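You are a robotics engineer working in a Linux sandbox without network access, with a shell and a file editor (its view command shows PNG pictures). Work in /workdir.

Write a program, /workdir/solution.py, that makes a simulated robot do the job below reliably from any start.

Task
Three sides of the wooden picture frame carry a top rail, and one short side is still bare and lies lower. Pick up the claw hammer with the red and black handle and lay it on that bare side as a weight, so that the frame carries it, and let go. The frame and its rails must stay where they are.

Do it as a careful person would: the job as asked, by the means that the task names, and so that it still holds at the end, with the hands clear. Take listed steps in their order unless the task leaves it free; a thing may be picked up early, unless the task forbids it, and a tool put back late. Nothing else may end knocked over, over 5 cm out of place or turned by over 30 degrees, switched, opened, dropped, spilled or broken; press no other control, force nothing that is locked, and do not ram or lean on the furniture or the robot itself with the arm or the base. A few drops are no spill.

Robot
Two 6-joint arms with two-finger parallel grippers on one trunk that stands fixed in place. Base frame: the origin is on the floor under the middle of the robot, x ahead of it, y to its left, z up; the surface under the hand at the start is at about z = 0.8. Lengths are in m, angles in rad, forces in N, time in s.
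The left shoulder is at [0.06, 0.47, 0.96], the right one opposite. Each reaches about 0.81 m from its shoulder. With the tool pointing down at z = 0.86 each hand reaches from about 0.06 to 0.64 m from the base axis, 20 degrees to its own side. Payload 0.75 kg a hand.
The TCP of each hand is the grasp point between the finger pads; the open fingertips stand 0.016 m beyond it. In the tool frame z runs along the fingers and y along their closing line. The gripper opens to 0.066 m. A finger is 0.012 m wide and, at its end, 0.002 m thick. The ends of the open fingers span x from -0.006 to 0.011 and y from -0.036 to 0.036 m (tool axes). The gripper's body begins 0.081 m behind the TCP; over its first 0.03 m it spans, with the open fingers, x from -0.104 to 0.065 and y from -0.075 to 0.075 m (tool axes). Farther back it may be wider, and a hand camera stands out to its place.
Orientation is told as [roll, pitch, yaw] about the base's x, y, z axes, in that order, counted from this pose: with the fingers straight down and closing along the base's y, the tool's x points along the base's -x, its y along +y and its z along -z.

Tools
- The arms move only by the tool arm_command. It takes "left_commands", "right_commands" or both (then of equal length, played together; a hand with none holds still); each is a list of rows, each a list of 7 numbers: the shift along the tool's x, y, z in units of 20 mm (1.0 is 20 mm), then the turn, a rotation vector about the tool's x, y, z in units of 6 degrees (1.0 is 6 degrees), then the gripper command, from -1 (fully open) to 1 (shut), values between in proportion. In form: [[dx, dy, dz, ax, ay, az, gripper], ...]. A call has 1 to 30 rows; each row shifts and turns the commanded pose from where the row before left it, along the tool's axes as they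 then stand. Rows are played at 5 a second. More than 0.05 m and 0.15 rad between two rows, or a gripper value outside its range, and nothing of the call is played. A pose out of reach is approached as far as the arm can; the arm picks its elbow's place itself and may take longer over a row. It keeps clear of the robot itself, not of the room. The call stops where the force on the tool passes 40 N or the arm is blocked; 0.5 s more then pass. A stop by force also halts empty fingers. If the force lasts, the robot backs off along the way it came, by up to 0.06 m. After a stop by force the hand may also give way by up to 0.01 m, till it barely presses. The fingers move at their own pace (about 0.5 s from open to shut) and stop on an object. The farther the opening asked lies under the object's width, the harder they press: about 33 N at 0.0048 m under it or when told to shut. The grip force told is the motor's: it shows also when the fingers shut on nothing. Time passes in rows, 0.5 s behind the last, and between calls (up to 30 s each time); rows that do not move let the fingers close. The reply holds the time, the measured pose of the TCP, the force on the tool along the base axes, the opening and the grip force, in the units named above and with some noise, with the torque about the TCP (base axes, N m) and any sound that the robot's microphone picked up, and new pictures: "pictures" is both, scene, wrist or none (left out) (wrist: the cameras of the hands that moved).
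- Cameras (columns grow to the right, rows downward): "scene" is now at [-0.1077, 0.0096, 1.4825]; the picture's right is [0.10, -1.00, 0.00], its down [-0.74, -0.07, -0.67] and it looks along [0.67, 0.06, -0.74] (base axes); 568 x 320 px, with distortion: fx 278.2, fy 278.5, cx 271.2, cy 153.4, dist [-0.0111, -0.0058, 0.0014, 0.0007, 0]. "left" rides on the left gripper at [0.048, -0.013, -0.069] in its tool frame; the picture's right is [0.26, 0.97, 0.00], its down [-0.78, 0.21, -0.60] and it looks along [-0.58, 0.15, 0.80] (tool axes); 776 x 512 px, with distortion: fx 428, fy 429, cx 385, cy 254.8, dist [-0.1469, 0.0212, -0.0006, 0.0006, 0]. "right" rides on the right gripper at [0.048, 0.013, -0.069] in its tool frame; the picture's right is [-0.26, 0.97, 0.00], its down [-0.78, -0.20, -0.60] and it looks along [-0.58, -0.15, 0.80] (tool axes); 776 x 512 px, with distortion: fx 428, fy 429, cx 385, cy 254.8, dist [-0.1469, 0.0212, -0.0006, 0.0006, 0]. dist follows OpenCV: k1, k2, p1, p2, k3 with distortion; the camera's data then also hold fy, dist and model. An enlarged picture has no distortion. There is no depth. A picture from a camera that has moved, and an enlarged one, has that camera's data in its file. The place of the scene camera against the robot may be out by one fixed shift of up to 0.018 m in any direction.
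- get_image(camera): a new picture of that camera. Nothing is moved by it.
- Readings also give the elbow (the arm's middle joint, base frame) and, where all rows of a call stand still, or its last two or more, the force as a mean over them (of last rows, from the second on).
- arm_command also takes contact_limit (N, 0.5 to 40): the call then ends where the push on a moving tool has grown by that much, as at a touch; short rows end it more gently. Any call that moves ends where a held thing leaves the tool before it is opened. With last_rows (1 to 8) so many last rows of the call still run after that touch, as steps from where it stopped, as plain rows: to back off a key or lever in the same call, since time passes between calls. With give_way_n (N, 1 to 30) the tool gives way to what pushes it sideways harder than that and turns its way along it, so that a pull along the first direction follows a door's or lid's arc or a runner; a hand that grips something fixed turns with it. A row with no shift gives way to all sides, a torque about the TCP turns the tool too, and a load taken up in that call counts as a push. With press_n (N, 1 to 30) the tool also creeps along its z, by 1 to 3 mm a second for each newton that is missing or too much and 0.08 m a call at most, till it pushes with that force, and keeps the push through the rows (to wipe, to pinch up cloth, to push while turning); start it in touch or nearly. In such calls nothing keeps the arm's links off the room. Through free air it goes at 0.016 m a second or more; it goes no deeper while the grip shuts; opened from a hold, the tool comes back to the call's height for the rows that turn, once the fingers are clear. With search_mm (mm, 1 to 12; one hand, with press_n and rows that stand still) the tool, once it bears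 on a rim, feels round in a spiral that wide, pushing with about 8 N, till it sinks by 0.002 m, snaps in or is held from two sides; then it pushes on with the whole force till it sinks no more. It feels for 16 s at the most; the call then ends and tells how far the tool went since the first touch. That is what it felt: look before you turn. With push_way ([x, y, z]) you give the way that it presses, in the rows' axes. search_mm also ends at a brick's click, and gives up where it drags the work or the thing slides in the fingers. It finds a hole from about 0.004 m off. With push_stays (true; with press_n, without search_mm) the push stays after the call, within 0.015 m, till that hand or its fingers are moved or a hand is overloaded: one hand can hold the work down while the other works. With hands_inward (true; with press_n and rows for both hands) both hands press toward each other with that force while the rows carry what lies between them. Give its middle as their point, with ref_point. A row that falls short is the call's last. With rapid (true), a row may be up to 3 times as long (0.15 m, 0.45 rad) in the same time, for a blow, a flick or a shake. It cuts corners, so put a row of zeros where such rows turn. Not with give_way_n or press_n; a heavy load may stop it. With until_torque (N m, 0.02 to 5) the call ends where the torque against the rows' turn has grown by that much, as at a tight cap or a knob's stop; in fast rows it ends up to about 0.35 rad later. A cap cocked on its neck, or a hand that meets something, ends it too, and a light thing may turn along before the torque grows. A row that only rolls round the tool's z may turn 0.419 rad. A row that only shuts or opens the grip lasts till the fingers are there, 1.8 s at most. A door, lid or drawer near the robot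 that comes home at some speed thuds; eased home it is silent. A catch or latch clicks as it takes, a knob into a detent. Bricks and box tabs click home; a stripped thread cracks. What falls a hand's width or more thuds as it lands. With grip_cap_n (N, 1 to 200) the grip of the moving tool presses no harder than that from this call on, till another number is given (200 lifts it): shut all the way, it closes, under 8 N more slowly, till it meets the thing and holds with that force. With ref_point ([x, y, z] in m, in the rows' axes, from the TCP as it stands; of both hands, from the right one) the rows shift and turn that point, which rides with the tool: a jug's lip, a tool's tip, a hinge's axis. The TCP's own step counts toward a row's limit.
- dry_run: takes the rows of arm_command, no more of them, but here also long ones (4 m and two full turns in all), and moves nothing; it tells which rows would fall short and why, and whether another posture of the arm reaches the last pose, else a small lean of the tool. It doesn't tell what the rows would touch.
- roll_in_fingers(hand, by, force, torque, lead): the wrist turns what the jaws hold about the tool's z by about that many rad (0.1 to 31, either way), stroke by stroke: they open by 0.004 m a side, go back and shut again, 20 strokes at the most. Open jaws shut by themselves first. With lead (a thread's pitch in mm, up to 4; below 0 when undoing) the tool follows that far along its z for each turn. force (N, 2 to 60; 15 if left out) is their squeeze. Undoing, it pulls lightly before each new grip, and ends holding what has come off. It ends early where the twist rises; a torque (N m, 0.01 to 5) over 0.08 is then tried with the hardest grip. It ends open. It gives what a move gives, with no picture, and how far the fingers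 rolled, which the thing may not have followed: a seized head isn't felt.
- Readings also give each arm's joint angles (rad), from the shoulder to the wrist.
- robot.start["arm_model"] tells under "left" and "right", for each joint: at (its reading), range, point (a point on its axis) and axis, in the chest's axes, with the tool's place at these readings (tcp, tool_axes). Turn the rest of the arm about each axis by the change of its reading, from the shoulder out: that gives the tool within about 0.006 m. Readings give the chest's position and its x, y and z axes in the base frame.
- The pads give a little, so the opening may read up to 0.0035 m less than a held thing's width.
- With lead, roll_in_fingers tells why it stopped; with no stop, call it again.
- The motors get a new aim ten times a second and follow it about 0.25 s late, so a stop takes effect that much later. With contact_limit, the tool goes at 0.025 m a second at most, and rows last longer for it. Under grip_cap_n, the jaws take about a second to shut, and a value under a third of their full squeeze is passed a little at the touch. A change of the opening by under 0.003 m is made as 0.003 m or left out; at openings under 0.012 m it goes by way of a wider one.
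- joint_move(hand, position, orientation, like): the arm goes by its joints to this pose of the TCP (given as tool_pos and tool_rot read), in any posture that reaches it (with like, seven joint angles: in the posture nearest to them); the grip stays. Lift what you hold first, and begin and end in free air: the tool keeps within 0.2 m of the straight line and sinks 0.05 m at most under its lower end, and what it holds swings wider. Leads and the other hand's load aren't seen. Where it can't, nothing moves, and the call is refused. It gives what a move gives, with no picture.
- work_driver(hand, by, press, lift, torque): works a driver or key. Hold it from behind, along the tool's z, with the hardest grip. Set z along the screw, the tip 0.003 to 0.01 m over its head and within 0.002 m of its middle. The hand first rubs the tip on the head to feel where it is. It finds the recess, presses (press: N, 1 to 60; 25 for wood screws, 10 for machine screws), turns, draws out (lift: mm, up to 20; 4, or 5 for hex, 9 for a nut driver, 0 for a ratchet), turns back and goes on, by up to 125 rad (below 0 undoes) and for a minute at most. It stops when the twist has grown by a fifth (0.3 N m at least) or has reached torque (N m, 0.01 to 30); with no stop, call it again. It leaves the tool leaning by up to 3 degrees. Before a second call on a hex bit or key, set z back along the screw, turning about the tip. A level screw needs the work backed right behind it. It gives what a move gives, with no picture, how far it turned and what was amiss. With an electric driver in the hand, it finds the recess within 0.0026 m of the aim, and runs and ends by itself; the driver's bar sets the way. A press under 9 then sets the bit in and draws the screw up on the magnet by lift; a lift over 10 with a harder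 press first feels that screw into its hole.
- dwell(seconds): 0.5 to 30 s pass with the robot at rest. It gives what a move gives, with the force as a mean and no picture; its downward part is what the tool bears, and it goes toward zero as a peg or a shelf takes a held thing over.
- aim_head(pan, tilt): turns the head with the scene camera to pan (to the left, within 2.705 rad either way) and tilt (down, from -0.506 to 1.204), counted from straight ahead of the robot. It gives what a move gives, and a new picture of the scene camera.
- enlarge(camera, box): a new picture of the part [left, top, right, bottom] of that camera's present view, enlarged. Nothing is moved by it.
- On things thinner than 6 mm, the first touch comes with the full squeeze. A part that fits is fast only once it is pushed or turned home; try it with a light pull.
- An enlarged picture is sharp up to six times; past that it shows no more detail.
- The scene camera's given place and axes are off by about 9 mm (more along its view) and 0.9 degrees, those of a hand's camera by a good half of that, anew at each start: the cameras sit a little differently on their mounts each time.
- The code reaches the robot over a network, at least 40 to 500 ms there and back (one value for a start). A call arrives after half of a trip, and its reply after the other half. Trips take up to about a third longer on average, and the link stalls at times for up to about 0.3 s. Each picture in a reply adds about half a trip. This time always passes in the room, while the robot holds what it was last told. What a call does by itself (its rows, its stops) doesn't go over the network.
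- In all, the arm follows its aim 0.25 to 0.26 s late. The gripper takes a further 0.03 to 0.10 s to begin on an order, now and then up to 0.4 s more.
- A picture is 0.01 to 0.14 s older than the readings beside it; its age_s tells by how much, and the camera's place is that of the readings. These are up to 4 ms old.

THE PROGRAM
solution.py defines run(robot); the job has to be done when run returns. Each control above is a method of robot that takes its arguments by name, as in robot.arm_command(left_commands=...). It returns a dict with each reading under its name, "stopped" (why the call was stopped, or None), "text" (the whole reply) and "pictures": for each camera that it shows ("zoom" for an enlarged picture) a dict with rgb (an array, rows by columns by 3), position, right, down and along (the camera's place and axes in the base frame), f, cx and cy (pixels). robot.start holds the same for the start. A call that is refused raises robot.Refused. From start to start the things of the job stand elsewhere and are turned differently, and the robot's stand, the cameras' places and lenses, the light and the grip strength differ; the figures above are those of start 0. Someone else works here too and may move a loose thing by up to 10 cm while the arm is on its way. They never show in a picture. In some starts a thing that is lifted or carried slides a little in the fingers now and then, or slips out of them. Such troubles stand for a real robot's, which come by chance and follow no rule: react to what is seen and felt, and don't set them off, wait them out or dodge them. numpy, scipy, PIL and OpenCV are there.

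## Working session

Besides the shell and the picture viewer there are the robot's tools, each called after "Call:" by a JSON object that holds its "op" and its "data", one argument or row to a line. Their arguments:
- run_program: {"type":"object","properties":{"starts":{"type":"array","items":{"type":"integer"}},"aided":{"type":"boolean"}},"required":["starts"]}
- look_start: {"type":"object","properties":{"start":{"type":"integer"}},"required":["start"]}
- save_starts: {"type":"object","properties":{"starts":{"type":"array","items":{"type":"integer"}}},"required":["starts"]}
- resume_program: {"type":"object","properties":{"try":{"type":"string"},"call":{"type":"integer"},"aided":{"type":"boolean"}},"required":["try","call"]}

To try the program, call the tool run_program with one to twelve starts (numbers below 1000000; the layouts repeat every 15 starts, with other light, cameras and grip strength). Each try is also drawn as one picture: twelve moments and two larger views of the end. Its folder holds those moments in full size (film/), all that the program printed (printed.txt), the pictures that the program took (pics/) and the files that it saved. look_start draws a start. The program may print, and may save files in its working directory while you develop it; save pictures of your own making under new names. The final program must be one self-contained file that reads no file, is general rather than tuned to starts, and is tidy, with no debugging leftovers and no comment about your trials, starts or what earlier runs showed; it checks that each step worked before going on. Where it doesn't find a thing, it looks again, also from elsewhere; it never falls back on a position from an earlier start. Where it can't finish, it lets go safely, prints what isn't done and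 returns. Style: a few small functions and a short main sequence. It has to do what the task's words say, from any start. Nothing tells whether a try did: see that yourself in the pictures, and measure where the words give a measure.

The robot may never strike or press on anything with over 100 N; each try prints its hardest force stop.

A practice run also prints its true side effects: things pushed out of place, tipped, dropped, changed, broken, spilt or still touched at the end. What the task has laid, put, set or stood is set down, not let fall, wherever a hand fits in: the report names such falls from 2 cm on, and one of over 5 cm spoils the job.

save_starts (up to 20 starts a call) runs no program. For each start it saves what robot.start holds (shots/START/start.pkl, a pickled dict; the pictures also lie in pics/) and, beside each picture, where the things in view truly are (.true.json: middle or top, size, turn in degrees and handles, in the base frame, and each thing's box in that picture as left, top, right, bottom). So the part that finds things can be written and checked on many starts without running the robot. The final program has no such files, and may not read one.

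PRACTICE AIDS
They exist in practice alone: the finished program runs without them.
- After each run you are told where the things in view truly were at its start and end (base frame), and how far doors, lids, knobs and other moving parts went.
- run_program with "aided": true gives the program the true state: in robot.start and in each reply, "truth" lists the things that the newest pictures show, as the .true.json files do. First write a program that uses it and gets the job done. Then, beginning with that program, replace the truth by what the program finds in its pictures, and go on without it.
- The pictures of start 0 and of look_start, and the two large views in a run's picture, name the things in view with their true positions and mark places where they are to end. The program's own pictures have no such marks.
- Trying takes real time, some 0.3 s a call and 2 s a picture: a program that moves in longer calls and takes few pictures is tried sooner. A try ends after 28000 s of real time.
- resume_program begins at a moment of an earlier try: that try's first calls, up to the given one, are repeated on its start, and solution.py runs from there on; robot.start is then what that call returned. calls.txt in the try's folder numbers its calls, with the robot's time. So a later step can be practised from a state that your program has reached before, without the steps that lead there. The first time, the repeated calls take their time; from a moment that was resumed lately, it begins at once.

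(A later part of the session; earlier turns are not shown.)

```bash
cd /workdir && ls && cat make.sh && wc -l p*.py && cat p1_vision.py
```

```text
__pycache__
core.py
dev.py
exp1.py
exp2.py
exp3.py
exp4.py
exp5.py
kin.py
lib0.py
make.sh
old1
old2
p1_vision.py
p2_world.py
p3_arm.py
p4_job.py
pics
runs
shots
show.py
solution.py
start0
t_bare.py
t_cal.py
t_cal2.py
t_cover.py
t_feat.py
t_fing.py
t_fing2.py
t_fing3.py
t_fing4.py
t_p2.py
t_plan.py
t_sight.py
t_vis.py
t_watch.py
t_wf.py
tmp
tr.sh
viz.py
#!/bin/bash
cd /workdir
cat p1_vision.py p2_world.py p3_arm.py p4_job.py > core.py
if [ "$1" = dev ]; then cat core.py dev.py > solution.py; else cp core.py solution.py; fi
python3 -m py_compile solution.py && wc -l solution.py
  286 p1_vision.py
  157 p2_world.py
  115 p3_arm.py
  243 p4_job.py
  801 total
"""Lay the claw hammer on the bare short side of the picture frame.

Poses are 4 x 4 matrices in the base frame.
Hammer axes: origin on the shaft at the balance point, x toward the head, z up.
Frame axes: origin in the middle of the bare side's outer top edge, x across the frame, z up.
"""
import itertools
from collections import namedtuple

import cv2
import numpy as np
from scipy.optimize import least_squares
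from scipy.spatial.transform import Rotation

BENCH_Z = 0.8
UP = np.array([0.0, 0.0, 1.0])

PLANK = 0.013
FRAME_LENGTH, FRAME_WIDTH, SIDE_WIDTH, RAIL_WIDTH = 0.582, 0.452, 0.107, 0.072

BUTT, COLLAR, NECK, CROWN = -0.253, -0.102, 0.043, 0.073
AXIS_HEIGHT, HEAD_SPAN = 0.013, 0.069
# Cross-sections along the handle: x, half width, half thickness.
SHAFT = np.array([[COLLAR, 0.0113, 0.0088], [-0.025, 0.0103, 0.0080], [NECK, 0.0115, 0.0088]])
GRIP = np.array([[BUTT, 0.0170, 0.0128], [-0.17, 0.0162, 0.0122], [COLLAR, 0.0132, 0.0105]])
CHEEK = np.array([NECK, 0.020, 0.0135])
MIDDLE = np.array([(BUTT + CROWN) / 2, 0, 0])
EXTREMES = np.array([[BUTT, -0.017, 0], [BUTT, 0.017, 0], [NECK, HEAD_SPAN, 0], [CROWN, 0.03, 0], [CROWN, 0, 0],
                     [CROWN, -0.03, 0], [CROWN, -HEAD_SPAN, 0]])
FOOTPRINT = np.array([[x, y, 0] for x in np.linspace(BUTT, CROWN, 23) for y in np.linspace(-0.06, 0.06, 9)
                      if x > 0.025 or abs(y) < 0.035])
FRAME_CORNERS = np.array([[x, y * FRAME_WIDTH / 2, 0] for x in (0, FRAME_LENGTH) for y in (-1, 1)])

OPEN, SHUT = -1.0, 1.0
DOWN = np.diag([-1.0, 1.0, -1.0])
HAND, FULL_STRETCH, FULL_OPENING, BODY_FRONT = 0.2, 0.606, 0.066, 0.2
# The wrist's distance from the shoulder up to which an arm can raise the hammer, and can still hold it out.
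LIFT_REACH, HOLD_REACH = 0.47, 0.557
LEANS = (0.1, 0.3, 0.49)
HAND_POINTS = np.array(list(itertools.product((-0.05, 0, 0.05), np.linspace(-0.08, 0.08, 9), np.linspace(-0.2, -0.06, 6))))
# In tool axes: the point of the pads that is to bear on the handle, and two long edges of an open finger.
PAD = np.array([-0.0015, 0, 0.003])
FINGER_EDGES = np.array([[[-0.0022, 0.0338, 0.016], [-0.0101, 0.0338, -0.025]],
                         [[0.0086, 0.0358, 0.016], [0.0180, 0.0502, -0.025]]])
SHAFT_WIDTHS = (0.012, 0.038)
TOUCH_FORCE = 10.0
CARRY_Z = BENCH_Z + 0.068
HEAD_POSES = ((0.0, 0.9), (-0.35, 0.9), (0.35, 0.9), (0.0, 0.7))

# How far a fit may stray from its guess: shifts in m, then turns in rad.
FIXED = 1e-6
FLAT_SLACK = (0.02, 0.02, FIXED, FIXED, FIXED, 0.1)
FAR_SLACK = (0.02, 0.02, 0.012, FIXED, 0.15, 0.1)
NEAR_SLACK = (0.02, 0.02, 0.008, FIXED, 0.04, 0.1)
HELD_SLACK = (0.005, 0.002, 0.005, FIXED, 0.15, 0.02)
MOUNT_SLACK = (0.0035, 0.0035, 0.0035, 0.005, 0.005, 0.005)


# ---------------------------------------------------------------- geometry

def pose(position, rotation=np.eye(3)):
    matrix = np.eye(4)
    matrix[:3, :3], matrix[:3, 3] = rotation, position
    return matrix


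def flat_pose(position, yaw):
    return pose(position, Rotation.from_euler("z", yaw).as_matrix())


def yaw_of(matrix):
    return np.arctan2(matrix[1, 0], matrix[0, 0])


def wrap(angle):
    return (angle + np.pi) % (2 * np.pi) - np.pi


def apply(matrix, points):
    return np.asarray(points) @ matrix[:3, :3].T + matrix[:3, 3]


def nudged(matrix, change):
    """The pose after a shift and a turn (six numbers) in its own axes."""
    return matrix @ pose(change[:3], Rotation.from_rotvec(change[3:]).as_matrix())


def lifted(matrix, height):
    return pose(UP * height) @ matrix


def backed(tool, distance):
    return tool @ pose([0, 0, -distance])


def aligned(matrix, other):
    """The pose with its height and slope kept, at the other's spot and heading."""
    return flat_pose([*other[:2, 3], matrix[2, 3]], yaw_of(other) - yaw_of(matrix)) @ pose([0, 0, 0], matrix[:3, :3])


def gap(a, b):
    return np.linalg.norm(a[:3, 3] - b[:3, 3])


# ---------------------------------------------------------------- pictures

class View:
    """A picture with its camera, and colour maps that are relative to the bench's colour."""

    def __init__(self, picture, correction=np.eye(4)):
        axes = np.stack([picture[key] for key in ("right", "down", "along")], axis=1)
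        self.camera = correction @ pose(picture["position"], axes)
        self.focal = np.array([picture["f"], picture.get("fy", picture["f"])])
        self.centre = np.array([picture["cx"], picture["cy"]])
        self.lens = picture.get("dist", np.zeros(5))
        rgb = np.log(cv2.GaussianBlur(np.asarray(picture["rgb"], np.float32), (0, 0), 0.7) + 8)
        self.size = np.array(rgb.shape[1::-1])
        bright = rgb[..., 1] >= np.percentile(rgb[..., 1], 65)
        red, pine, wood = np.moveaxis(rgb @ np.transpose([[1, -1.6, 0.6], [1, -1, 0], [2, 0, -1.5]]), -1, 0)
        maps = {"red": (red - np.percentile(red[bright], 35) - 0.09) / 0.2,
                "pine": (pine - np.percentile(pine[bright], 35)) / 0.1,
                "dark": (np.median(wood[bright]) - wood - 0.2) / 0.45}
        self.maps = {name: np.clip(values, 0, 1).astype(np.float32) for name, values in maps.items()}
        self.maps["light"] = rgb[..., 1]

    def project(self, points):
        """Pixels of points; those behind the camera or far outside the lens land off the picture."""
        local = apply(np.linalg.inv(self.camera), points)
        ray = np.clip(local[..., :2] / np.maximum(local[..., 2:], 1e-6), -2, 2)
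        square = (ray ** 2).sum(-1, keepdims=True)
        k1, k2, p1, p2, k3 = self.lens
        bent = ray * (1 + square * (k1 + square * (k2 + square * k3)))
        bent += 2 * ray * (ray @ [p2, p1])[..., None] + square * [p2, p1]
        return self.centre + self.focal * np.where(square < 2.5, bent, ray)

    def shows(self, pixels):
        return np.all((pixels >= 0) & (pixels <= self.size - 1), axis=-1)

    def sample(self, name, pixels, outside=None):
        grid = pixels.reshape(len(pixels), -1, 2).astype(np.float32)
        values = cv2.remap(self.maps[name], grid, None, cv2.INTER_LINEAR, borderMode=cv2.BORDER_REPLICATE)
        values = values.reshape(pixels.shape[:-1])
        return values if outside is None else np.where(self.shows(pixels), values, outside)

    def at(self, name, points, outside=0.5):
        return self.sample(name, self.project(points), outside)


def plane_grid(xs, ys, z, step):
    x, y = np.meshgrid(np.arange(xs[0], xs[1] + 1e-9, step), np.arange(ys[0], ys[1] + 1e-9, step), indexing="ij")
    return np.stack([x, y, np.full_like(x, z)], axis=-1)


def best_match(view, pattern, radius, grid, yaws):
    """Slide and turn a flat pattern over the picture as it lies on a grid: the best pose and its score."""
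    step = grid[1, 0, 0] - grid[0, 0, 0]
    half = step * round(radius / step)
    cells = plane_grid((-half, half), (-half, half), 0, step)
    layers = {name: view.at(name, grid).astype(np.float32) - 0.5 for name in view.maps}
    best = (-np.inf, None)
    for yaw in yaws:
        x, y, _ = np.moveaxis(apply(flat_pose([0, 0, 0], -yaw), cells), -1, 0)
        kernels = {}
        for name, weight, region in pattern(x, y):
            kernels[name] = kernels.get(name, 0) + weight * region / region.sum()
        score = sum(cv2.filter2D(layers[name], -1, kernel.astype(np.float32), borderType=cv2.BORDER_CONSTANT)
                    for name, kernel in kernels.items())
        cell = np.unravel_index(score.argmax(), score.shape)
        if score[cell] > best[0]:
            best = (score[cell], flat_pose(grid[cell], yaw))
    return best[1], best[0]


def find_edges(view, start, end, outward, names, reach):
    """Search across each piece of outline for its edge: pixel, normal, pixels per metre, and if it is there."""
    middle = (start + end) / 2
    a, b = view.project(start), view.project(end)
    normal = (b - a)[:, ::-1] * [1, -1]
    normal /= np.linalg.norm(normal, axis=1, keepdims=True) + 1e-9
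    normal *= np.sign((normal * (view.project(middle + 1e-3 * outward) - view.project(middle))).sum(1))[:, None]
    scale = view.focal[0] / np.linalg.norm(middle - view.camera[:3, 3], axis=1)
    pitch = np.maximum(reach * scale, 3.0) / 15
    along = np.stack([view.project(start + t * (end - start)) for t in np.linspace(0.05, 0.95, 9)], axis=1)
    pixels = along[:, :, None] + (np.arange(-21, 22)[:, None] * (pitch[:, None] * normal)[:, None])[:, None]
    profile = np.zeros((len(a), 43))
    for name in set(names):
        profile[names == name] = view.sample(name, pixels[names == name]).mean(1)
    drop = sum(profile[:, 6 - k:37 - k] - profile[:, 6 + k:37 + k] for k in range(1, 7)) / 6
    peak = (drop * (1 - 0.25 * np.linspace(-1, 1, 31) ** 2)).argmax(1)
    rows = np.arange(len(a))
    near = np.clip(drop - 0.7 * drop[rows, peak][:, None], 0, None) * (abs(np.arange(31) - peak[:, None]) < 6)
    shift = near @ np.arange(-15, 16) / (near.sum(1) + 1e-9) * pitch
    found = view.project(middle) + shift[:, None] * normal
    return found, normal, scale, view.shows(a) & view.shows(b) & view.shows(found) & (drop[rows, peak] > 0.2)


def fit_outline(view, outline, guess, slack, reaches):
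    """Fit a thing's outline to the picture: its pose, and the parts of the outline that lie on an edge.

    slack tells how far the pose may plausibly be from the guess, along and about each of its axes.
    """
    change = np.zeros(6)
    for reach in reaches:
        now = nudged(guess, change * slack)
        pieces = outline(apply(np.linalg.inv(now), view.camera[:3, 3]))
        parts, names, start, end, outward = (np.array(column) for column in zip(*pieces))
        found, normal, scale, seen = find_edges(
            view, apply(now, start), apply(now, end), outward @ now[:3, :3].T, names, reach)
        tolerance = np.maximum(0.5, scale * max(0.0004, reach / 8))

        def misses(trial):
            pixels = view.project(apply(nudged(guess, trial * slack), (start + end) / 2))
            return ((pixels - found) * normal).sum(1) / tolerance

        change = least_squares(lambda trial: np.r_[np.arcsinh(misses(trial)[seen]), trial], change, max_nfev=30).x
    return nudged(guess, change * slack), list(parts[seen & (abs(misses(change)) < 2.5)])


# ---------------------------------------------------------------- the hammer's and the frame's looks

def band(values, low, high):
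    return (values >= low) & (values < high)


def hammer_pattern(x, y):
    shaft, grip, head = band(x, COLLAR, NECK), band(x, BUTT, COLLAR), band(x, NECK, CROWN)
    core, flanks = abs(y) < 0.009, band(abs(y), 0.026, 0.04)
    return [("red", 1.0, shaft & core), ("red", -0.6, shaft & flanks), ("red", -0.2, grip & core),
            ("red", -0.2, head & core), ("dark", 0.4, grip & core), ("dark", -0.4, grip & flanks),
            ("dark", 0.2, head & (abs(y) < 0.05)), ("dark", -0.2, shaft & flanks)]


def rim_point(section, eye, turn):
    """A point round a cross-section, counted from the side that faces the eye."""
    angle = np.arctan2(eye[2] / section[2], eye[1] / section[1]) + turn
    return np.array([section[0], section[1] * np.cos(angle), section[2] * np.sin(angle)])


def hammer_outline(eye):
    """Pieces (part, map, start, end, outward) of the handle's outline as seen from a point."""
    pieces = []
    for part, name, shape, count in (("shaft", "red", SHAFT, 10), ("grip", "dark", GRIP, 6)):
        xs = np.linspace(shape[0, 0] + 0.006, shape[-1, 0] - 0.006, count + 1)
        sections = np.stack([xs, np.interp(xs, shape[:, 0], shape[:, 1]), np.interp(xs, shape[:, 0], shape[:, 2])], 1)
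        for side in (-1, 1):
            line = [rim_point(s, eye, side * np.arccos(min(1, 1 / np.hypot(*(eye[1:] / s[1:]))))) for s in sections]
            pieces += [(part, name, a, b, a * [0, 1, 1]) for a, b in zip(line, line[1:])]
    for part, name, section, turn, outward in (
            ("collar", "red", SHAFT[0] if eye[0] > COLLAR else GRIP[-1], 0, -1),
            ("neck", "red", SHAFT[-1] if eye[0] < NECK else CHEEK, 0, 1),
            ("butt", "dark", GRIP[0], 0 if eye[0] > BUTT else np.pi, -1)):
        line = [rim_point(section, eye, turn + t * 0.007 / section[1]) for t in (-1, -0.33, 0.33, 1)]
        pieces += [(part, name, a, b, np.array([outward, 0, 0])) for a, b in zip(line, line[1:])]
    return pieces


def finger_outline(eye):
    """Pieces of the open fingers' outline."""
    pieces = []
    for (tip, root), side in itertools.product(FINGER_EDGES, (-1, 1)):
        line = np.linspace(tip, root, 6) * [1, side, 1]
        pieces += [("finger", "dark", a, b, np.array([np.sign(root[0]), 0, 0])) for a, b in zip(line, line[1:])]
    return pieces


def frame_pattern(x, y):
    """The frame about its middle."""
    depth = np.minimum(FRAME_LENGTH / 2 - abs(x), FRAME_WIDTH / 2 - abs(y))
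    return [("pine", 1.0, band(depth, 0, SIDE_WIDTH)), ("pine", -0.5, band(depth, -0.03, -0.005)),
            ("pine", -0.5, band(depth, SIDE_WIDTH + 0.005, SIDE_WIDTH + 0.04))]


def frame_outline(eye):
    """Pieces of the bare side's outer edge and of the frame's opening as seen from a point."""
    outer, inner, far = FRAME_WIDTH / 2, FRAME_WIDTH / 2 - SIDE_WIDTH, FRAME_LENGTH - SIDE_WIDTH
    edges = [("front", (0, -outer), (0, outer), (-1, 0)),
             ("near", (SIDE_WIDTH, -inner), (SIDE_WIDTH, inner), (1, 0)),
             ("far", (far, -inner), (far, inner), (-1, 0)),
             ("left", (SIDE_WIDTH, inner), (far, inner), (0, -1)),
             ("right", (SIDE_WIDTH, -inner), (far, -inner), (0, 1))]
    pieces = []
    for part, a, b, outward in edges:
        z = -PLANK if (eye[:2] - a) @ outward > 0 else 0
        line = np.linspace([*a, z], [*b, z], 21)[1::2]
        pieces += [(part, "pine", p, q, np.array([*outward, 0])) for p, q in zip(line, line[1:])]
    return pieces
```

```bash
cd /workdir && cat p2_world.py p3_arm.py
```

```text
# ---------------------------------------------------------------- where things lie

def ground(frame, points):
    """The height of bench, frame or rail under points."""
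    across, along, _ = apply(np.linalg.inv(frame), points).T
    depth = np.minimum(FRAME_WIDTH / 2 - abs(along), np.minimum(across, FRAME_LENGTH - across))
    return BENCH_Z + PLANK * band(depth, 0, SIDE_WIDTH) + PLANK * (band(depth, 0, RAIL_WIDTH) & (depth < across))


def at_rest(hammer, frame):
    """The hammer's pose with the height and slope at which it rests on what lies under it."""
    level = flat_pose(hammer[:3, 3], yaw_of(hammer))
    xs = np.linspace(BUTT + 0.005, CROWN - 0.005, 64)
    zs = ground(frame, apply(level, np.outer(xs, [1, 0, 0])))
    zs += np.where(band(xs, COLLAR, NECK), SHAFT[1, 2], AXIS_HEIGHT)
    back, front = (pair.ravel() for pair in np.meshgrid(np.flatnonzero(xs < 0), np.flatnonzero(xs > 0)))
    slopes = (zs[front] - zs[back]) / (xs[front] - xs[back])
    heights = zs[back] - slopes * xs[back]
    level[2, 3] = heights.max()
    return nudged(level, [0, 0, 0, 0, -slopes[heights.argmax()], 0])


def lies_well(hammer, frame, margin):
    """Whether the hammer is on the bare side, with at least this margin to the rails."""
    local = np.linalg.inv(frame) @ hammer
    across, along, _ = apply(local, EXTREMES).T
    side = FRAME_WIDTH / 2 - abs(along)
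    clear = np.maximum(side - RAIL_WIDTH, (side - across) / np.sqrt(2)).min()
    head, middle = apply(local, [[NECK, 0, 0], MIDDLE])[:, 0]
    return clear > margin and 0.025 < head < SIDE_WIDTH - 0.025 and 0.012 + margin < middle < RAIL_WIDTH


def places_between_rails():
    """The two ways to lie on the bare side, in frame axes: aslant, as the mitres leave most room at its outer edge."""
    return [flat_pose([0.064, side * (FRAME_WIDTH / 2 - RAIL_WIDTH - 0.015), AXIS_HEIGHT], side * np.radians(78))
            @ pose([-CROWN, 0, 0]) for side in (1, -1)]


def places_halfway():
    """Where one arm can leave the hammer for the other: on the bare side, with handle or head on the end of a rail."""
    ways = ((0.045, 0.136, SHAFT[1, 2], -85), (0.068, 0.123, AXIS_HEIGHT, 87))
    return [flat_pose([across, side * along, PLANK + height], side * np.radians(yaw))
            for side in (1, -1) for across, along, height, yaw in ways]


# ---------------------------------------------------------------- finding things

class Mishap(Exception):
    """A step didn't work; the job goes on from a fresh look."""


def fit_hammer(view, guess, slack, reaches, sides=6, ends=1):
    """The hammer's pose, if at least so many pieces of the handle's sides and ends lie on edges; else None."""
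    fitted, parts = fit_outline(view, hammer_outline, guess, np.array(slack), reaches)
    on_sides = parts.count("shaft") + parts.count("grip")
    return fitted if on_sides >= sides and len(parts) - on_sides >= ends else None


def search_hammer(view, around, radius, yaws):
    """The best match for the hammer within a square about a point, or None."""
    x, y, z = around
    grid = plane_grid((x - radius - 0.3, x + radius + 0.3), (y - radius - 0.3, y + radius + 0.3), z, 0.005)
    hammer, score = best_match(view, hammer_pattern, 0.27, grid, yaws)
    return hammer if score > 0.6 else None


def fit_frame(view, guess, slack):
    fitted, parts = fit_outline(view, frame_outline, guess, np.array(slack), (0.035, 0.018, 0.008, 0.005))
    return fitted if len(parts) >= 20 and len(set(parts)) >= 3 else None


def search_frame(view, yaws):
    grid = plane_grid((0.1, 1.0), (-0.8, 0.8), BENCH_Z + PLANK, 0.008)
    middle, score = best_match(view, frame_pattern, 0.41, grid, yaws)
    return middle @ pose([-FRAME_LENGTH / 2, 0, 0]) if score > 0.2 else None


def streakiness(view, frame):
    """How much the brightness changes across a short side: a rail's edge shows as a dark line."""
    light = view.at("light", apply(frame, plane_grid((0.015, 0.09), (-0.1, 0.1), 0, 0.002)))
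    return np.ptp(np.median(light, axis=1))


class Head:
    """The scene camera, and where it last saw the frame and the hammer."""

    def __init__(self, robot):
        self.robot, self.correction = robot, np.eye(4)
        self.view = self.frame = self.hammer = None

    def zoom(self, points):
        pixels = self.view.project(points)
        box = np.clip([pixels.min(0) - 20, pixels.max(0) + 20], [[0, 0], [40, 40]], [self.view.size - 40, self.view.size])
        reply = self.robot.enlarge(camera="scene", box=[int(edge) for edge in box.ravel()])
        return View(reply["pictures"]["zoom"], self.correction)

    def correct(self, change):
        self.correction, self.view.camera = change @ self.correction, change @ self.view.camera
        self.frame, self.hammer = change @ self.frame, None if self.hammer is None else change @ self.hammer

    def find_frame(self):
        """Find the frame. The first sight tells its bare side, and levels the camera by it."""
        first = self.frame is None
        yaws = np.radians(np.arange(-90, 90, 3)) if first else yaw_of(self.frame) + np.radians(np.arange(-30, 31, 3))
        frame = search_frame(self.view, yaws)
        if frame is None:
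            return False
        close = self.zoom(apply(frame, FRAME_CORNERS))
        frame = fit_frame(close, frame, [0.02] * 5 + [0.05] if first else [0.02, 0.02, FIXED, FIXED, FIXED, 0.05])
        if frame is None:
            return False
        self.frame = frame
        if first:
            self.frame = min(frame, frame @ flat_pose([FRAME_LENGTH, 0, 0], np.pi), key=lambda end: streakiness(close, end))
            eye = close.camera[:3, 3]
            self.correct(pose(eye, Rotation.align_vectors([UP], [frame[:3, 2]])[0].as_matrix()) @ pose(-eye))
            self.correct(pose(UP * (BENCH_Z + PLANK - self.frame[2, 3])))
        return True

    def find_hammer(self):
        hammer = search_hammer(self.view, [0.4, 0, BENCH_Z + AXIS_HEIGHT], 0.45, np.radians(np.arange(0, 360, 4)))
        close = None if hammer is None else self.zoom(apply(hammer, EXTREMES))
        for reaches in ((0.02, 0.01), (0.01, 0.005), (0.005, 0.004)):
            if hammer is None:
                return False
            hammer = fit_hammer(close, at_rest(hammer, self.frame), FLAT_SLACK, reaches, 14)
        self.hammer = hammer
        return hammer is not None

    def survey(self):
        for pan, tilt in HEAD_POSES:
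            self.view = View(self.robot.aim_head(pan=pan, tilt=tilt)["pictures"]["scene"], self.correction)
            if self.find_frame() and self.find_hammer():
                return
        raise Mishap("the frame or the hammer isn't in sight")

    def follow_frame(self):
        """Look whether the frame is still where it was; what the arm hides is taken to be."""
        self.view = View(self.robot.get_image(camera="scene")["pictures"]["scene"], self.correction)
        before = self.frame
        if self.find_frame() and gap(self.frame, before) < 0.008:
            self.frame = before

    def track(self, guess):
        """The hammer in a hand, at the height and slope of the guess; None where the arm hides it."""
        close = self.zoom(apply(guess, EXTREMES))
        return fit_hammer(close, guess, FLAT_SLACK, (0.025, 0.012, 0.006, 0.004), 12)

    def clutter(self, points):
        """The share of points that have some other thing than the hammer on the bench under them."""
        below = points * [1, 1, 0] + UP * BENCH_Z
        x, y, _ = apply(np.linalg.inv(self.hammer), below).T
        own = band(x, BUTT - 0.02, CROWN + 0.02) & (abs(y) < np.where(x > 0, HEAD_SPAN + 0.02, 0.04))
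        taken = np.maximum(self.view.at("dark", below), self.view.at("red", below)) > 0.7
        return np.mean(taken & ~own & (below[:, 0] > BODY_FRONT))


# ---------------------------------------------------------------- arms

class Arm:
    """One arm. Moves start from the measured pose, so each one also makes up for the soft joints' lag."""

    def __init__(self, robot, side):
        self.robot, self.side, self.grip, self.attempts = robot, side, OPEN, []
        self.shoulder = np.add(robot.start["chest position"], robot.start["arm_model"][side]["point"][1])
        self.mount = None
        self.read(robot.start)
        self.find_mount(robot.start["pictures"][side])

    def read(self, reply):
        turn = Rotation.from_euler("xyz", reply[self.side + "_tool_rot"]).as_matrix()
        self.tool = pose(reply[self.side + "_tool_pos"], turn @ DOWN)
        self.width = reply[self.side + "_width"]

    def holds(self):
        return self.grip == SHUT and self.width > SHAFT_WIDTHS[0]

    def find_mount(self, picture):
        """Take out the hand camera's offset on its mount, by where it sees the open fingers."""
        fingers, parts = fit_outline(View(picture), finger_outline, self.tool, MOUNT_SLACK, (0.014, 0.007, 0.003, 0.0015))
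        if len(parts) >= 15:
            self.mount = np.linalg.inv(fingers) @ self.tool

    def view(self):
        picture = self.robot.get_image(camera=self.side)["pictures"][self.side]
        if self.mount is None and self.grip == OPEN:
            self.find_mount(picture)
        return View(picture) if self.mount is None else View(picture, self.tool @ self.mount @ np.linalg.inv(self.tool))

    def wrist(self, tool):
        """The wrist from the shoulder, the arm's azimuth, and the hand's twist against it."""
        wrist = apply(tool, [0, 0, -HAND]) - self.shoulder
        azimuth = np.arctan2(wrist[1], wrist[0])
        return wrist, azimuth, wrap(yaw_of(tool) + np.pi - azimuth)

    def strain(self, tool):
        """The arm's stretch in a pose, with a surcharge where its wrist is near a limit or straight."""
        wrist, azimuth, twist = self.wrist(tool)
        stretch = np.linalg.norm(wrist)
        slope = np.arcsin(wrist[2] / stretch) - np.arccos(min(1, stretch / FULL_STRETCH))
        forearm = [np.cos(slope) * np.cos(azimuth), np.cos(slope) * np.sin(azimuth), np.sin(slope)]
        bend = np.arccos(np.clip(tool[:3, 2] @ forearm, -1, 1))
        return max(stretch, 0.44) + max(0, abs(twist) - 2.7) + max(0, 0.4 - bend) + max(0, 0.18 - stretch)

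    def overload(self, tools):
        """How far a loaded path goes past the arm's reach, which is shorter where it lifts or draws in."""
        strains = [self.strain(tool) for tool in tools]
        hoisting = [strains[0], *(a - 0.015 for a, b in zip(strains[1:], strains[2:]) if b < a - 0.003)]
        return max(max(hoisting) - LIFT_REACH, max(strains) - HOLD_REACH)

    def handicap(self, facing, hammer):
        """A surcharge on a way of grasping that has left the hammer where it was."""
        return 0.01 * sum(facing == way and gap(hammer, spot) < 0.02 for way, spot in self.attempts)

    def path(self, start, goal, stride, pivot=np.zeros(3)):
        """Poses up to the goal: a point of the tool goes straight, and the hand turns the way the wrist can."""
        turn = sum(self.wrist(goal)[1:]) - sum(self.wrist(start)[1:])
        rest = Rotation.from_matrix((np.linalg.inv(flat_pose([0, 0, 0], turn) @ start) @ goal)[:3, :3]).as_rotvec()
        a, b = apply(start, pivot), apply(goal, pivot)
        count = 1 + int(max(np.linalg.norm(b - a), 0.25 * (abs(turn) + np.linalg.norm(rest))) / stride)
        return [flat_pose(a + t * (b - a), t * turn) @ nudged(pose([0, 0, 0], start[:3, :3]), [0, 0, 0, *t * rest])
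                @ pose(-pivot) for t in np.arange(1, count + 1) / count]

    def play(self, steps, **options):
        """Play relative steps, and tell why they were stopped, if they were."""
        rows = [[*map(float, step[:3, 3] / 0.02),
                 *map(float, Rotation.from_matrix(step[:3, :3]).as_rotvec() / np.radians(6)), self.grip] for step in steps]
        for first in range(0, len(rows), 30):
            reply = self.robot.arm_command(**{self.side + "_commands": rows[first:first + 30]}, **options)
            self.read(reply)
            if reply["stopped"]:
                return reply["stopped"]
        return None

    def steps(self, goal, stride):
        poses = [self.tool, *self.path(self.tool, goal, stride)]
        return [np.linalg.inv(a) @ b for a, b in zip(poses, poses[1:])]

    def move(self, goal, stride=0.012):
        stopped = self.play(self.steps(goal, stride) + [np.eye(4)])
        if self.grip == SHUT and not self.holds():
            raise Mishap("the hammer slipped out of the fingers")
        if stopped:
            raise Mishap(f"the {self.side} arm was {stopped}")

    def reach(self, goal, tolerance, stride=0.012):
        for _ in range(6):
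            self.move(goal, stride)
            if gap(self.tool, goal) < tolerance:
                break

    def take_weight(self, angle):
        """Raise the shoulder alone: it lags most, and a straight lift would first drag the load inward."""
        axis = np.cross(self.wrist(self.tool)[0], UP)
        turn = Rotation.from_rotvec(angle * axis / np.linalg.norm(axis)).as_matrix()
        self.move(pose(self.shoulder, turn) @ pose(-self.shoulder) @ self.tool, 0.008)

    def feel_to(self, goal):
        """Creep toward the goal until the hand or its load bears on something."""
        self.play(self.steps(goal, 0.003), contact_limit=TOUCH_FORCE)

    def set_grip(self, value):
        """Work the fingers over a few rows, so that they neither knock nor flick what lies between them."""
        self.grip = value
        self.play([np.eye(4)] * 4)

    def park(self):
        goal = pose(self.shoulder * [1, 1.17, 1] + [0.22, 0, 0.16], DOWN)
        if gap(self.tool, goal) > 0.05:
            self.move(goal, 0.03)
```

```bash
cd /workdir && cat p4_job.py; cat dev.py; cat tr.sh
```

```text
# ---------------------------------------------------------------- planning

# grasp is the tool in hammer axes, place the hammer in frame axes; a move is within reach if its overload is below 0.
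Move = namedtuple("Move", "cost overload action arm grasp place")


def grasp_pose(facing, lean, along=0.0):
    """The tool in hammer axes: pads astride the handle, leaning toward the head (facing 1) or the butt (-1)."""
    turn = Rotation.from_euler("yz", [np.pi - lean, 0 if facing > 0 else np.pi])
    return pose([along, 0, 0], turn.as_matrix()) @ pose(-PAD)


def carry_path(arm, hammer, place, grasp):
    """The hammer's poses on its way to above a place: level, turning about its middle, clear of the robot."""
    start, goal = (flat_pose([*end[:2, 3], CARRY_Z], yaw_of(end)) @ grasp for end in (hammer, place))
    goal = pose(arm.wrist(goal)[0] * [-0.015, -0.015, 0]) @ goal
    hold = np.linalg.inv(grasp)
    path = [tool @ hold for tool in (start, *arm.path(start, goal, 0.045, apply(hold, MIDDLE)))]
    return [pose([max(0, BODY_FRONT - apply(step, EXTREMES)[:, 0].min()), 0, 0]) @ step for step in path]


def carries(arms, head, places):
    """The ways to lift the hammer at its balance point and take it to one of the places."""
    for arm, facing, lean, place in itertools.product(arms, (1, -1), LEANS, places):
        grasp = grasp_pose(facing, lean)
        path = [head.hammer, *carry_path(arm, head.hammer, head.frame @ place, grasp)]
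        overload = arm.overload([step @ grasp for step in path]) + arm.handicap(facing, head.hammer)
        crowding = head.clutter(apply(head.hammer @ grasp, HAND_POINTS))
        yield Move(overload + 0.3 * crowding + 0.0003 * len(path) + 0.005 * abs(lean - 0.3),
                   overload, carry, arm, grasp, place)


def hindrance(head, change):
    """How much is in the way if the hammer is slid and turned over the bench: other things, the frame, the robot."""
    swept = np.vstack([apply(nudged(head.hammer, part * change), FOOTPRINT) for part in (0.4, 0.8, 1.15)])
    nearest = apply(nudged(head.hammer, change), EXTREMES)[:, 0].min()
    return 3 * head.clutter(swept) + np.mean(ground(head.frame, swept) > BENCH_Z) + 3 * max(0, BODY_FRONT + 0.015 - nearest)


def drags(arms, head, places):
    """The ways to slide the hammer by its handle to a spot from where it can be carried to one of the places."""
    grasps = [grasp_pose(facing, lean) for facing in (1, -1) for lean in LEANS]
    onward = [(arm, grasp, min(arm.strain(head.frame @ place @ grasp) for place in places) - HOLD_REACH)
              for arm in arms for grasp in grasps]
    for length, heading, turn in itertools.product((0.03, 0.07, 0.1, 0.13), np.radians(range(0, 360, 20)), (0, -0.7, 0.7)):
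        change = np.array([length * np.cos(heading), length * np.sin(heading), 0, 0, 0, turn])
        spot = nudged(head.hammer, change)
        overload = min(max(arm.strain(spot @ grasp) - LIFT_REACH, far) for arm, grasp, far in onward)
        cost = 0.015 + 0.4 * overload + hindrance(head, change) + 0.02 * length + 0.005 * abs(turn)
        for arm, facing, along in itertools.product(arms, (1, -1), (0,) if turn else (0, -0.07, -0.14, -0.2)):
            grasp = grasp_pose(facing, LEANS[1], along)
            stretch = max(0.48, arm.strain(head.hammer @ grasp), arm.strain(spot @ grasp)) - 0.48
            effort = 0.3 * stretch + abs(along * change[1]) + arm.handicap(facing, head.hammer)
            yield Move(cost + effort, overload, drag, arm, grasp, np.linalg.inv(head.frame) @ spot)


def plan(arms, head):
    """The next move: onto the bare side if an arm reaches that far, else halfway, else to a handier spot."""
    goals = places_between_rails()
    halfway = [place for place in places_halfway() if gap(head.frame @ place, head.hammer) > 0.03]
    moves = []
    for places in (goals, halfway):
        moves.append(min(carries(arms, head, places), key=lambda move: (move.overload > 0, move.cost)))
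        if moves[-1].overload <= 0:
            return moves[-1]
    return min(*moves, *drags(arms, head, goals + halfway), key=lambda move: move.cost)


# ---------------------------------------------------------------- handling

class Load:
    """The hammer in a hand, which that hand's camera watches for sliding."""

    def __init__(self, arm, seen, resting):
        self.arm = arm
        self.first = self.sight = self.look(np.linalg.inv(arm.tool) @ seen, NEAR_SLACK)
        agreed = abs(seen[2, 0] - resting[2, 0]) < 0.07
        self.hold = np.linalg.inv(arm.tool) @ aligned(resting, arm.tool @ self.sight) if agreed else self.sight

    def look(self, guess, slack):
        hammer = fit_hammer(self.arm.view(), self.arm.tool @ guess, slack, (0.012, 0.006, 0.003, 0.002), 8, 0)
        return guess if hammer is None else np.linalg.inv(self.arm.tool) @ hammer

    def watch(self):
        sight = self.look(self.sight, HELD_SLACK)
        self.hold, self.sight = self.hold @ np.linalg.inv(self.sight) @ sight, sight

    def check_grip(self):
        """Give up before the handle slides off the fingertips or swings down."""
        before, depth = (sight[2, 3] - sight[0, 3] * sight[2, 0] / sight[0, 0] for sight in (self.first, self.sight))
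        if depth > max(0.0125, before + 0.002) or abs(self.sight[2, 0] - self.first[2, 0]) > 0.14:
            raise Mishap("the hammer has slid in the fingers")

    def hammer(self):
        return self.arm.tool @ self.hold

    def locate(self, head):
        """Let the scene camera, which also sees the frame, tell where the hammer is, unless the arm hides it."""
        seen = head.track(self.hammer())
        if seen is not None:
            self.hold = np.linalg.inv(self.arm.tool) @ seen

    def move(self, hammer, tolerance=np.inf):
        """Bring the hammer to a pose; a far-stretched arm isn't drawn in for it, as the load would sag."""
        goal = hammer @ np.linalg.inv(self.hold)
        wrist = self.arm.wrist(goal)[0]
        now, then = np.linalg.norm(self.arm.wrist(self.arm.tool)[0]), np.linalg.norm(wrist)
        if max(then, LIFT_REACH + 0.04) < now < then + 0.015:
            goal = pose(wrist * (now / then - 1)) @ goal
        self.arm.reach(goal, tolerance)

    def set_down(self, frame):
        """Lower the hammer until it rests. Friction feels like a touch at first, so only the last bit goes by feel."""
        arm = self.arm
        low = ground(frame, apply(self.hammer(), FOOTPRINT)).max() + AXIS_HEIGHT + 0.008
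        for _ in range(3):
            if arm.holds() and self.hammer()[2, 3] > low + 0.003:
                arm.play(arm.steps(lifted(arm.tool, low - self.hammer()[2, 3]), 0.006))
        if arm.holds():
            arm.feel_to(lifted(arm.tool, BENCH_Z - 0.02 - self.hammer()[2, 3]))


def anchor(arm, head):
    """Take out the scene camera's offset against the arms, by a look at the frame with a hand's camera."""
    arm.reach(head.frame @ pose([0, 0, 0.24], DOWN), 0.02, 0.03)
    view = arm.view()
    frame = search_frame(view, yaw_of(head.frame) + np.radians(np.arange(-10, 11, 2)))
    frame = None if frame is None else fit_frame(view, frame, [0.03] * 3 + [0.1] * 3)
    if frame is not None:
        eye = view.camera[:3, 3]
        head.correct(pose((eye - apply(head.frame @ np.linalg.inv(frame), eye)) * [1, 1, 0]))


def sight_hammer(arm, expected):
    """The hammer as the hand's camera sees it from above; it must be about where it is expected."""
    view = arm.view()
    hammer = search_hammer(view, expected[:3, 3], 0.05, yaw_of(expected) + np.radians(np.arange(-24, 25, 2)))
    if hammer is not None:
        hammer = fit_hammer(view, hammer, FAR_SLACK, (0.03, 0.02, 0.01, 0.005, 0.003))
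    return check_unmoved(hammer, expected, 0.04)


def resight_hammer(arm, expected):
    return check_unmoved(fit_hammer(arm.view(), expected, NEAR_SLACK, (0.02, 0.01, 0.005, 0.003)), expected, 0.025)


def check_unmoved(hammer, expected, limit):
    if hammer is None or gap(hammer, expected) > limit or abs(wrap(yaw_of(hammer) - yaw_of(expected))) > 8 * limit:
        raise Mishap("the hammer isn't where it was seen")
    return hammer


def take_hold(arm, head, grasp):
    """Come in along the fingers, looking on the way, and shut them once they are at the right spot of the handle."""
    facing = np.sign(grasp[0, 2])
    arm.attempts.append((facing, head.hammer))
    arm.reach(head.hammer @ pose([-0.085 * facing, 0, 0.125]) @ grasp_pose(facing, 0.05, grasp[0, 3]), 0.02, 0.03)
    hammer = sight_hammer(arm, head.hammer)
    for attempt in range(3):
        arm.reach(backed(hammer @ grasp, 0.065), 0.01)
        if attempt == 0:
            hammer = resight_hammer(arm, hammer)
        for distance in (0.048, 0.036, 0.026):
            arm.move(backed(hammer @ grasp, distance), 0.006)
        arm.feel_to(backed(hammer @ grasp, -0.006))
        hammer = resight_hammer(arm, hammer)
        miss = (np.linalg.inv(hammer @ grasp) @ arm.tool)[:3, 3]
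        if np.all(abs(miss) < (0.005, 0.012, 0.009)):
            break
    if np.any(abs(miss) > (0.009, 0.015, 0.0105)):
        raise Mishap("the fingers didn't come down astride the handle")
    arm.set_grip(SHUT)
    if not SHAFT_WIDTHS[0] < arm.width < SHAFT_WIDTHS[1]:
        raise Mishap("the fingers didn't close on the handle")
    return Load(arm, nudged(hammer, [0, (np.linalg.inv(hammer) @ arm.tool)[1, 3], 0, 0, 0, 0]), head.hammer)


def drag(load, head, place):
    load.arm.take_weight(0.03)
    load.arm.reach(aligned(head.hammer, head.frame @ place) @ np.linalg.inv(head.hammer) @ load.arm.tool, 0.015, 0.008)


def carry(load, head, place):
    arm = load.arm
    path = carry_path(arm, load.hammer(), head.frame @ place, np.linalg.inv(load.hold))
    arm.take_weight(0.06)
    for step in path:
        load.move(step, 0.01)
        if load.hammer()[2, 3] < CARRY_Z - 0.015:
            raise Mishap(f"the {arm.side} arm can't keep the hammer up")
        load.watch()
        load.check_grip()
    head.follow_frame()
    for height in (0.036, 0.028, 0.022, 0.018):
        load.locate(head)
        load.move(lifted(head.frame @ place, height))
        load.watch()


def let_go(arm):
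    """Open the fingers, at first no wider than needed, and take the hand straight up."""
    if arm.holds():
        arm.set_grip(max(OPEN, 1 - 2 * (arm.width + 0.028) / FULL_OPENING))
    arm.play(arm.steps(lifted(arm.tool, max(0, BENCH_Z + 0.15 - arm.tool[2, 3])), 0.01))
    arm.set_grip(OPEN)


def shift_hammer(move, head):
    load = None
    try:
        load = take_hold(move.arm, head, move.grasp)
        move.action(load, head, move.place)
    finally:
        if load is not None:
            load.set_down(head.frame)
        let_go(move.arm)


def run(robot):
    arms, head = [Arm(robot, side) for side in ("left", "right")], Head(robot)
    anchored = laid = False
    for moves_left in range(24, -1, -1):
        try:
            for arm in arms:
                arm.park()
            head.survey()
            if (laid or not moves_left) and lies_well(head.hammer, head.frame, 0.005):
                print("Done: the hammer lies on the frame's bare side.")
                return
            if not anchored:
                arm = min(arms, key=lambda arm: np.linalg.norm(arm.shoulder - head.frame[:3, 3]))
                anchor(arm, head)
                arm.park()
                anchored = True
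            if moves_left:
                laid = False
                shift_hammer(plan(arms, head), head)
                laid = True
        except (Mishap, robot.Refused) as mishap:
            print(f"Looking again: {mishap}.")
    print("Not done: the hammer doesn't lie on the frame's bare side.")


# ================================================================ development only
import pickle, time
np.set_printoptions(precision=1, suppress=True, linewidth=220)
LOG = []
import builtins
LINES = []
def print(*a):
    LINES.append(' '.join(str(x) for x in a))
TRUTH = {}

def _true_hammer():
    t = TRUTH.get('claw hammer')
    if not t: return None
    return flat_pose(t['centre'], np.radians(t['yaw'])) @ pose([0.090, -0.0035, 0])

def _true_frame():
    t = TRUTH.get('frame front side')
    return t and flat_pose(t['top'], np.radians(t['yaw'] + 90)) @ pose([-0.040, 0, 0])

def _fmt(T):
    if T is None: return 'None'
    return '(%.0f %.0f %.0f y%.1f p%.1f)' % (*(T[:3, 3] * 1000), np.degrees(yaw_of(T)), np.degrees(np.arcsin(T[2, 0])))

def _th():
    t = TRUTH.get('claw hammer')
    return 'TRUE %s tilt %s z%s' % (_fmt(_true_hammer()), t['tilt'], t['foot_top_z']) if t else ''

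class Spy:
    def __init__(self, robot):
        self._r = robot; self.start = robot.start; self.Refused = robot.Refused; self.n = 0; self.last = robot.start
        self.note(robot.start)
    def note(self, reply):
        for t in reply.get('truth') or []: TRUTH[t['name']] = t
    def __getattr__(self, name):
        def call(**k):
            r = getattr(self._r, name)(**k); self.n += 1; self.note(r)
            if r.get('pictures'):
                for c, p in r['pictures'].items():
                    LOG.append(dict(n=self.n, cam=c, pic=p, truth=dict(TRUTH), tool={s: (self.last[s + '_tool_pos'], self.last[s + '_tool_rot']) for s in ('left', 'right')}))
            if 'left_tool_pos' in r: self.last = r
            if name == 'arm_command':
                s = 'left' if 'left_commands' in k else 'right'
                print('   #%d t%.0f %s %dr %s p' % (self.n, r['time'], s[0], len(k[s + '_commands']), 'CL' if 'contact_limit' in k else ''), np.array(r[s + '_tool_pos']) * 1000, 'F', np.array(r[s + '_contact_force']), 'w%.1f g%.0f' % (r[s + '_width'] * 1000, r[s + '_grip_force']), _th(), ('STOP ' + r['stopped']) if r['stopped'] else '',
                      [l for l in r['text'].split('\n') if 'sound' in l.lower() or 'heard' in l.lower()] or '')
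            return r
        return call

def _wrap(owner, name, show):
    f = getattr(owner, name) if owner else globals()[name]
    def g(*a, **k):
        out = f(*a, **k); print(name, show(out, *a)); return out
    if owner: setattr(owner, name, g)
    else: globals()[name] = g

def _fo(out, view, outline, guess, slack, reaches):
    parts = [str(p) for p in out[1]]
    if LOG: LOG[-1].setdefault('fits', []).append((outline.__name__, view.camera, guess, out[0]))
    return '%s %s -> %s %s' % (outline.__name__[:5], _fmt(guess), _fmt(out[0]), {p: parts.count(p) for p in dict.fromkeys(parts)})
_wrap(None, 'fit_outline', _fo)
_wrap(None, 'best_match', lambda out, *a: '%s %.2f' % (_fmt(out[0]), out[1]))
_wrap(None, 'anchor', lambda out, arm, head: 'frame %s true %s' % (_fmt(head.frame), _fmt(_true_frame())))
_wrap(Head, 'survey', lambda out, h: 'frame %s true %s hammer %s %s' % (_fmt(h.frame), _fmt(_true_frame()), _fmt(h.hammer), _th()))
_wrap(None, 'plan', lambda m, arms, head: '%s %s facing %d lean %.2f along %.2f to %s strain %.3f %.3f over %.3f' % (m.action.__name__, m.arm.side, np.sign(m.grasp[0, 2]), np.arccos(-m.grasp[2, 2]), m.grasp[0, 3], _fmt(head.frame @ m.place), m.arm.strain(head.hammer @ m.grasp), m.arm.strain(head.frame @ m.place @ m.grasp), m.overload))
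_wrap(Head, 'follow_frame', lambda out, h: _fmt(h.frame))
_wrap(Load, 'watch', lambda out, l: 'hammer %s sight %s %s' % (_fmt(l.hammer()), np.r_[l.sight[:3, 3] * 1000, np.degrees(np.arcsin(l.sight[2, 0]))], _th()))
_wrap(Load, 'locate', lambda out, l, *a: 'hammer %s %s' % (_fmt(l.hammer()), _th()))
_move = Arm.move
def _m(self, goal, stride=0.012):
    _move(self, goal, stride)
    print('      err', (self.tool - goal)[:3, 3] * 1000, np.degrees(Rotation.from_matrix(self.tool[:3, :3] @ goal[:3, :3].T).as_rotvec()), 'D %.3f' % np.linalg.norm(self.wrist(self.tool)[0]))
Arm.move = _m
_run = run
def run(robot):
    try:
        _run(Spy(robot))
    finally:
        builtins.print('\n'.join(l for l in LINES if l.startswith(('Looking','Done','Not done','plan'))))
        pickle.dump(LOG, open('log.pkl', 'wb'))
        H, F = _true_hammer(), _true_frame()
        if H is not None and F is not None:
            local = np.linalg.inv(F) @ H
            a, b, _ = apply(local, EXTREMES).T; side = FRAME_WIDTH / 2 - abs(b)
            print('FINAL', _fmt(local), 'clear', np.maximum(side - RAIL_WIDTH, (side - a) / np.sqrt(2)) * 1000, _th())
            builtins.print(LINES[-1])
        open('trace.txt', 'w').write('\n'.join(LINES) + '\n')
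#!/bin/bash
# compact trace: tr.sh RUN [from-regex] [n]
f=$(ls -d runs/$1*)/trace.txt
awk -v p="${2:-.}" '$0 ~ p {f=1} f' $f | grep -v -E "^best_match|^fit_outline" | sed -E 's/ +/ /g; s/\[ /[/g; s/stopped in row ([0-9]+).*(passed its limit|changed by|held thing|blocked)[^[]*/r\1 \2/; s/ p0.0\) tilt/) t/; s/TRUE //; s/ g[0-9]+//' | awk '/^ err/{printf " |%s", $0; next} {printf "\n%s", $0}' | cut -c1-200 | head -${3:-80}
```

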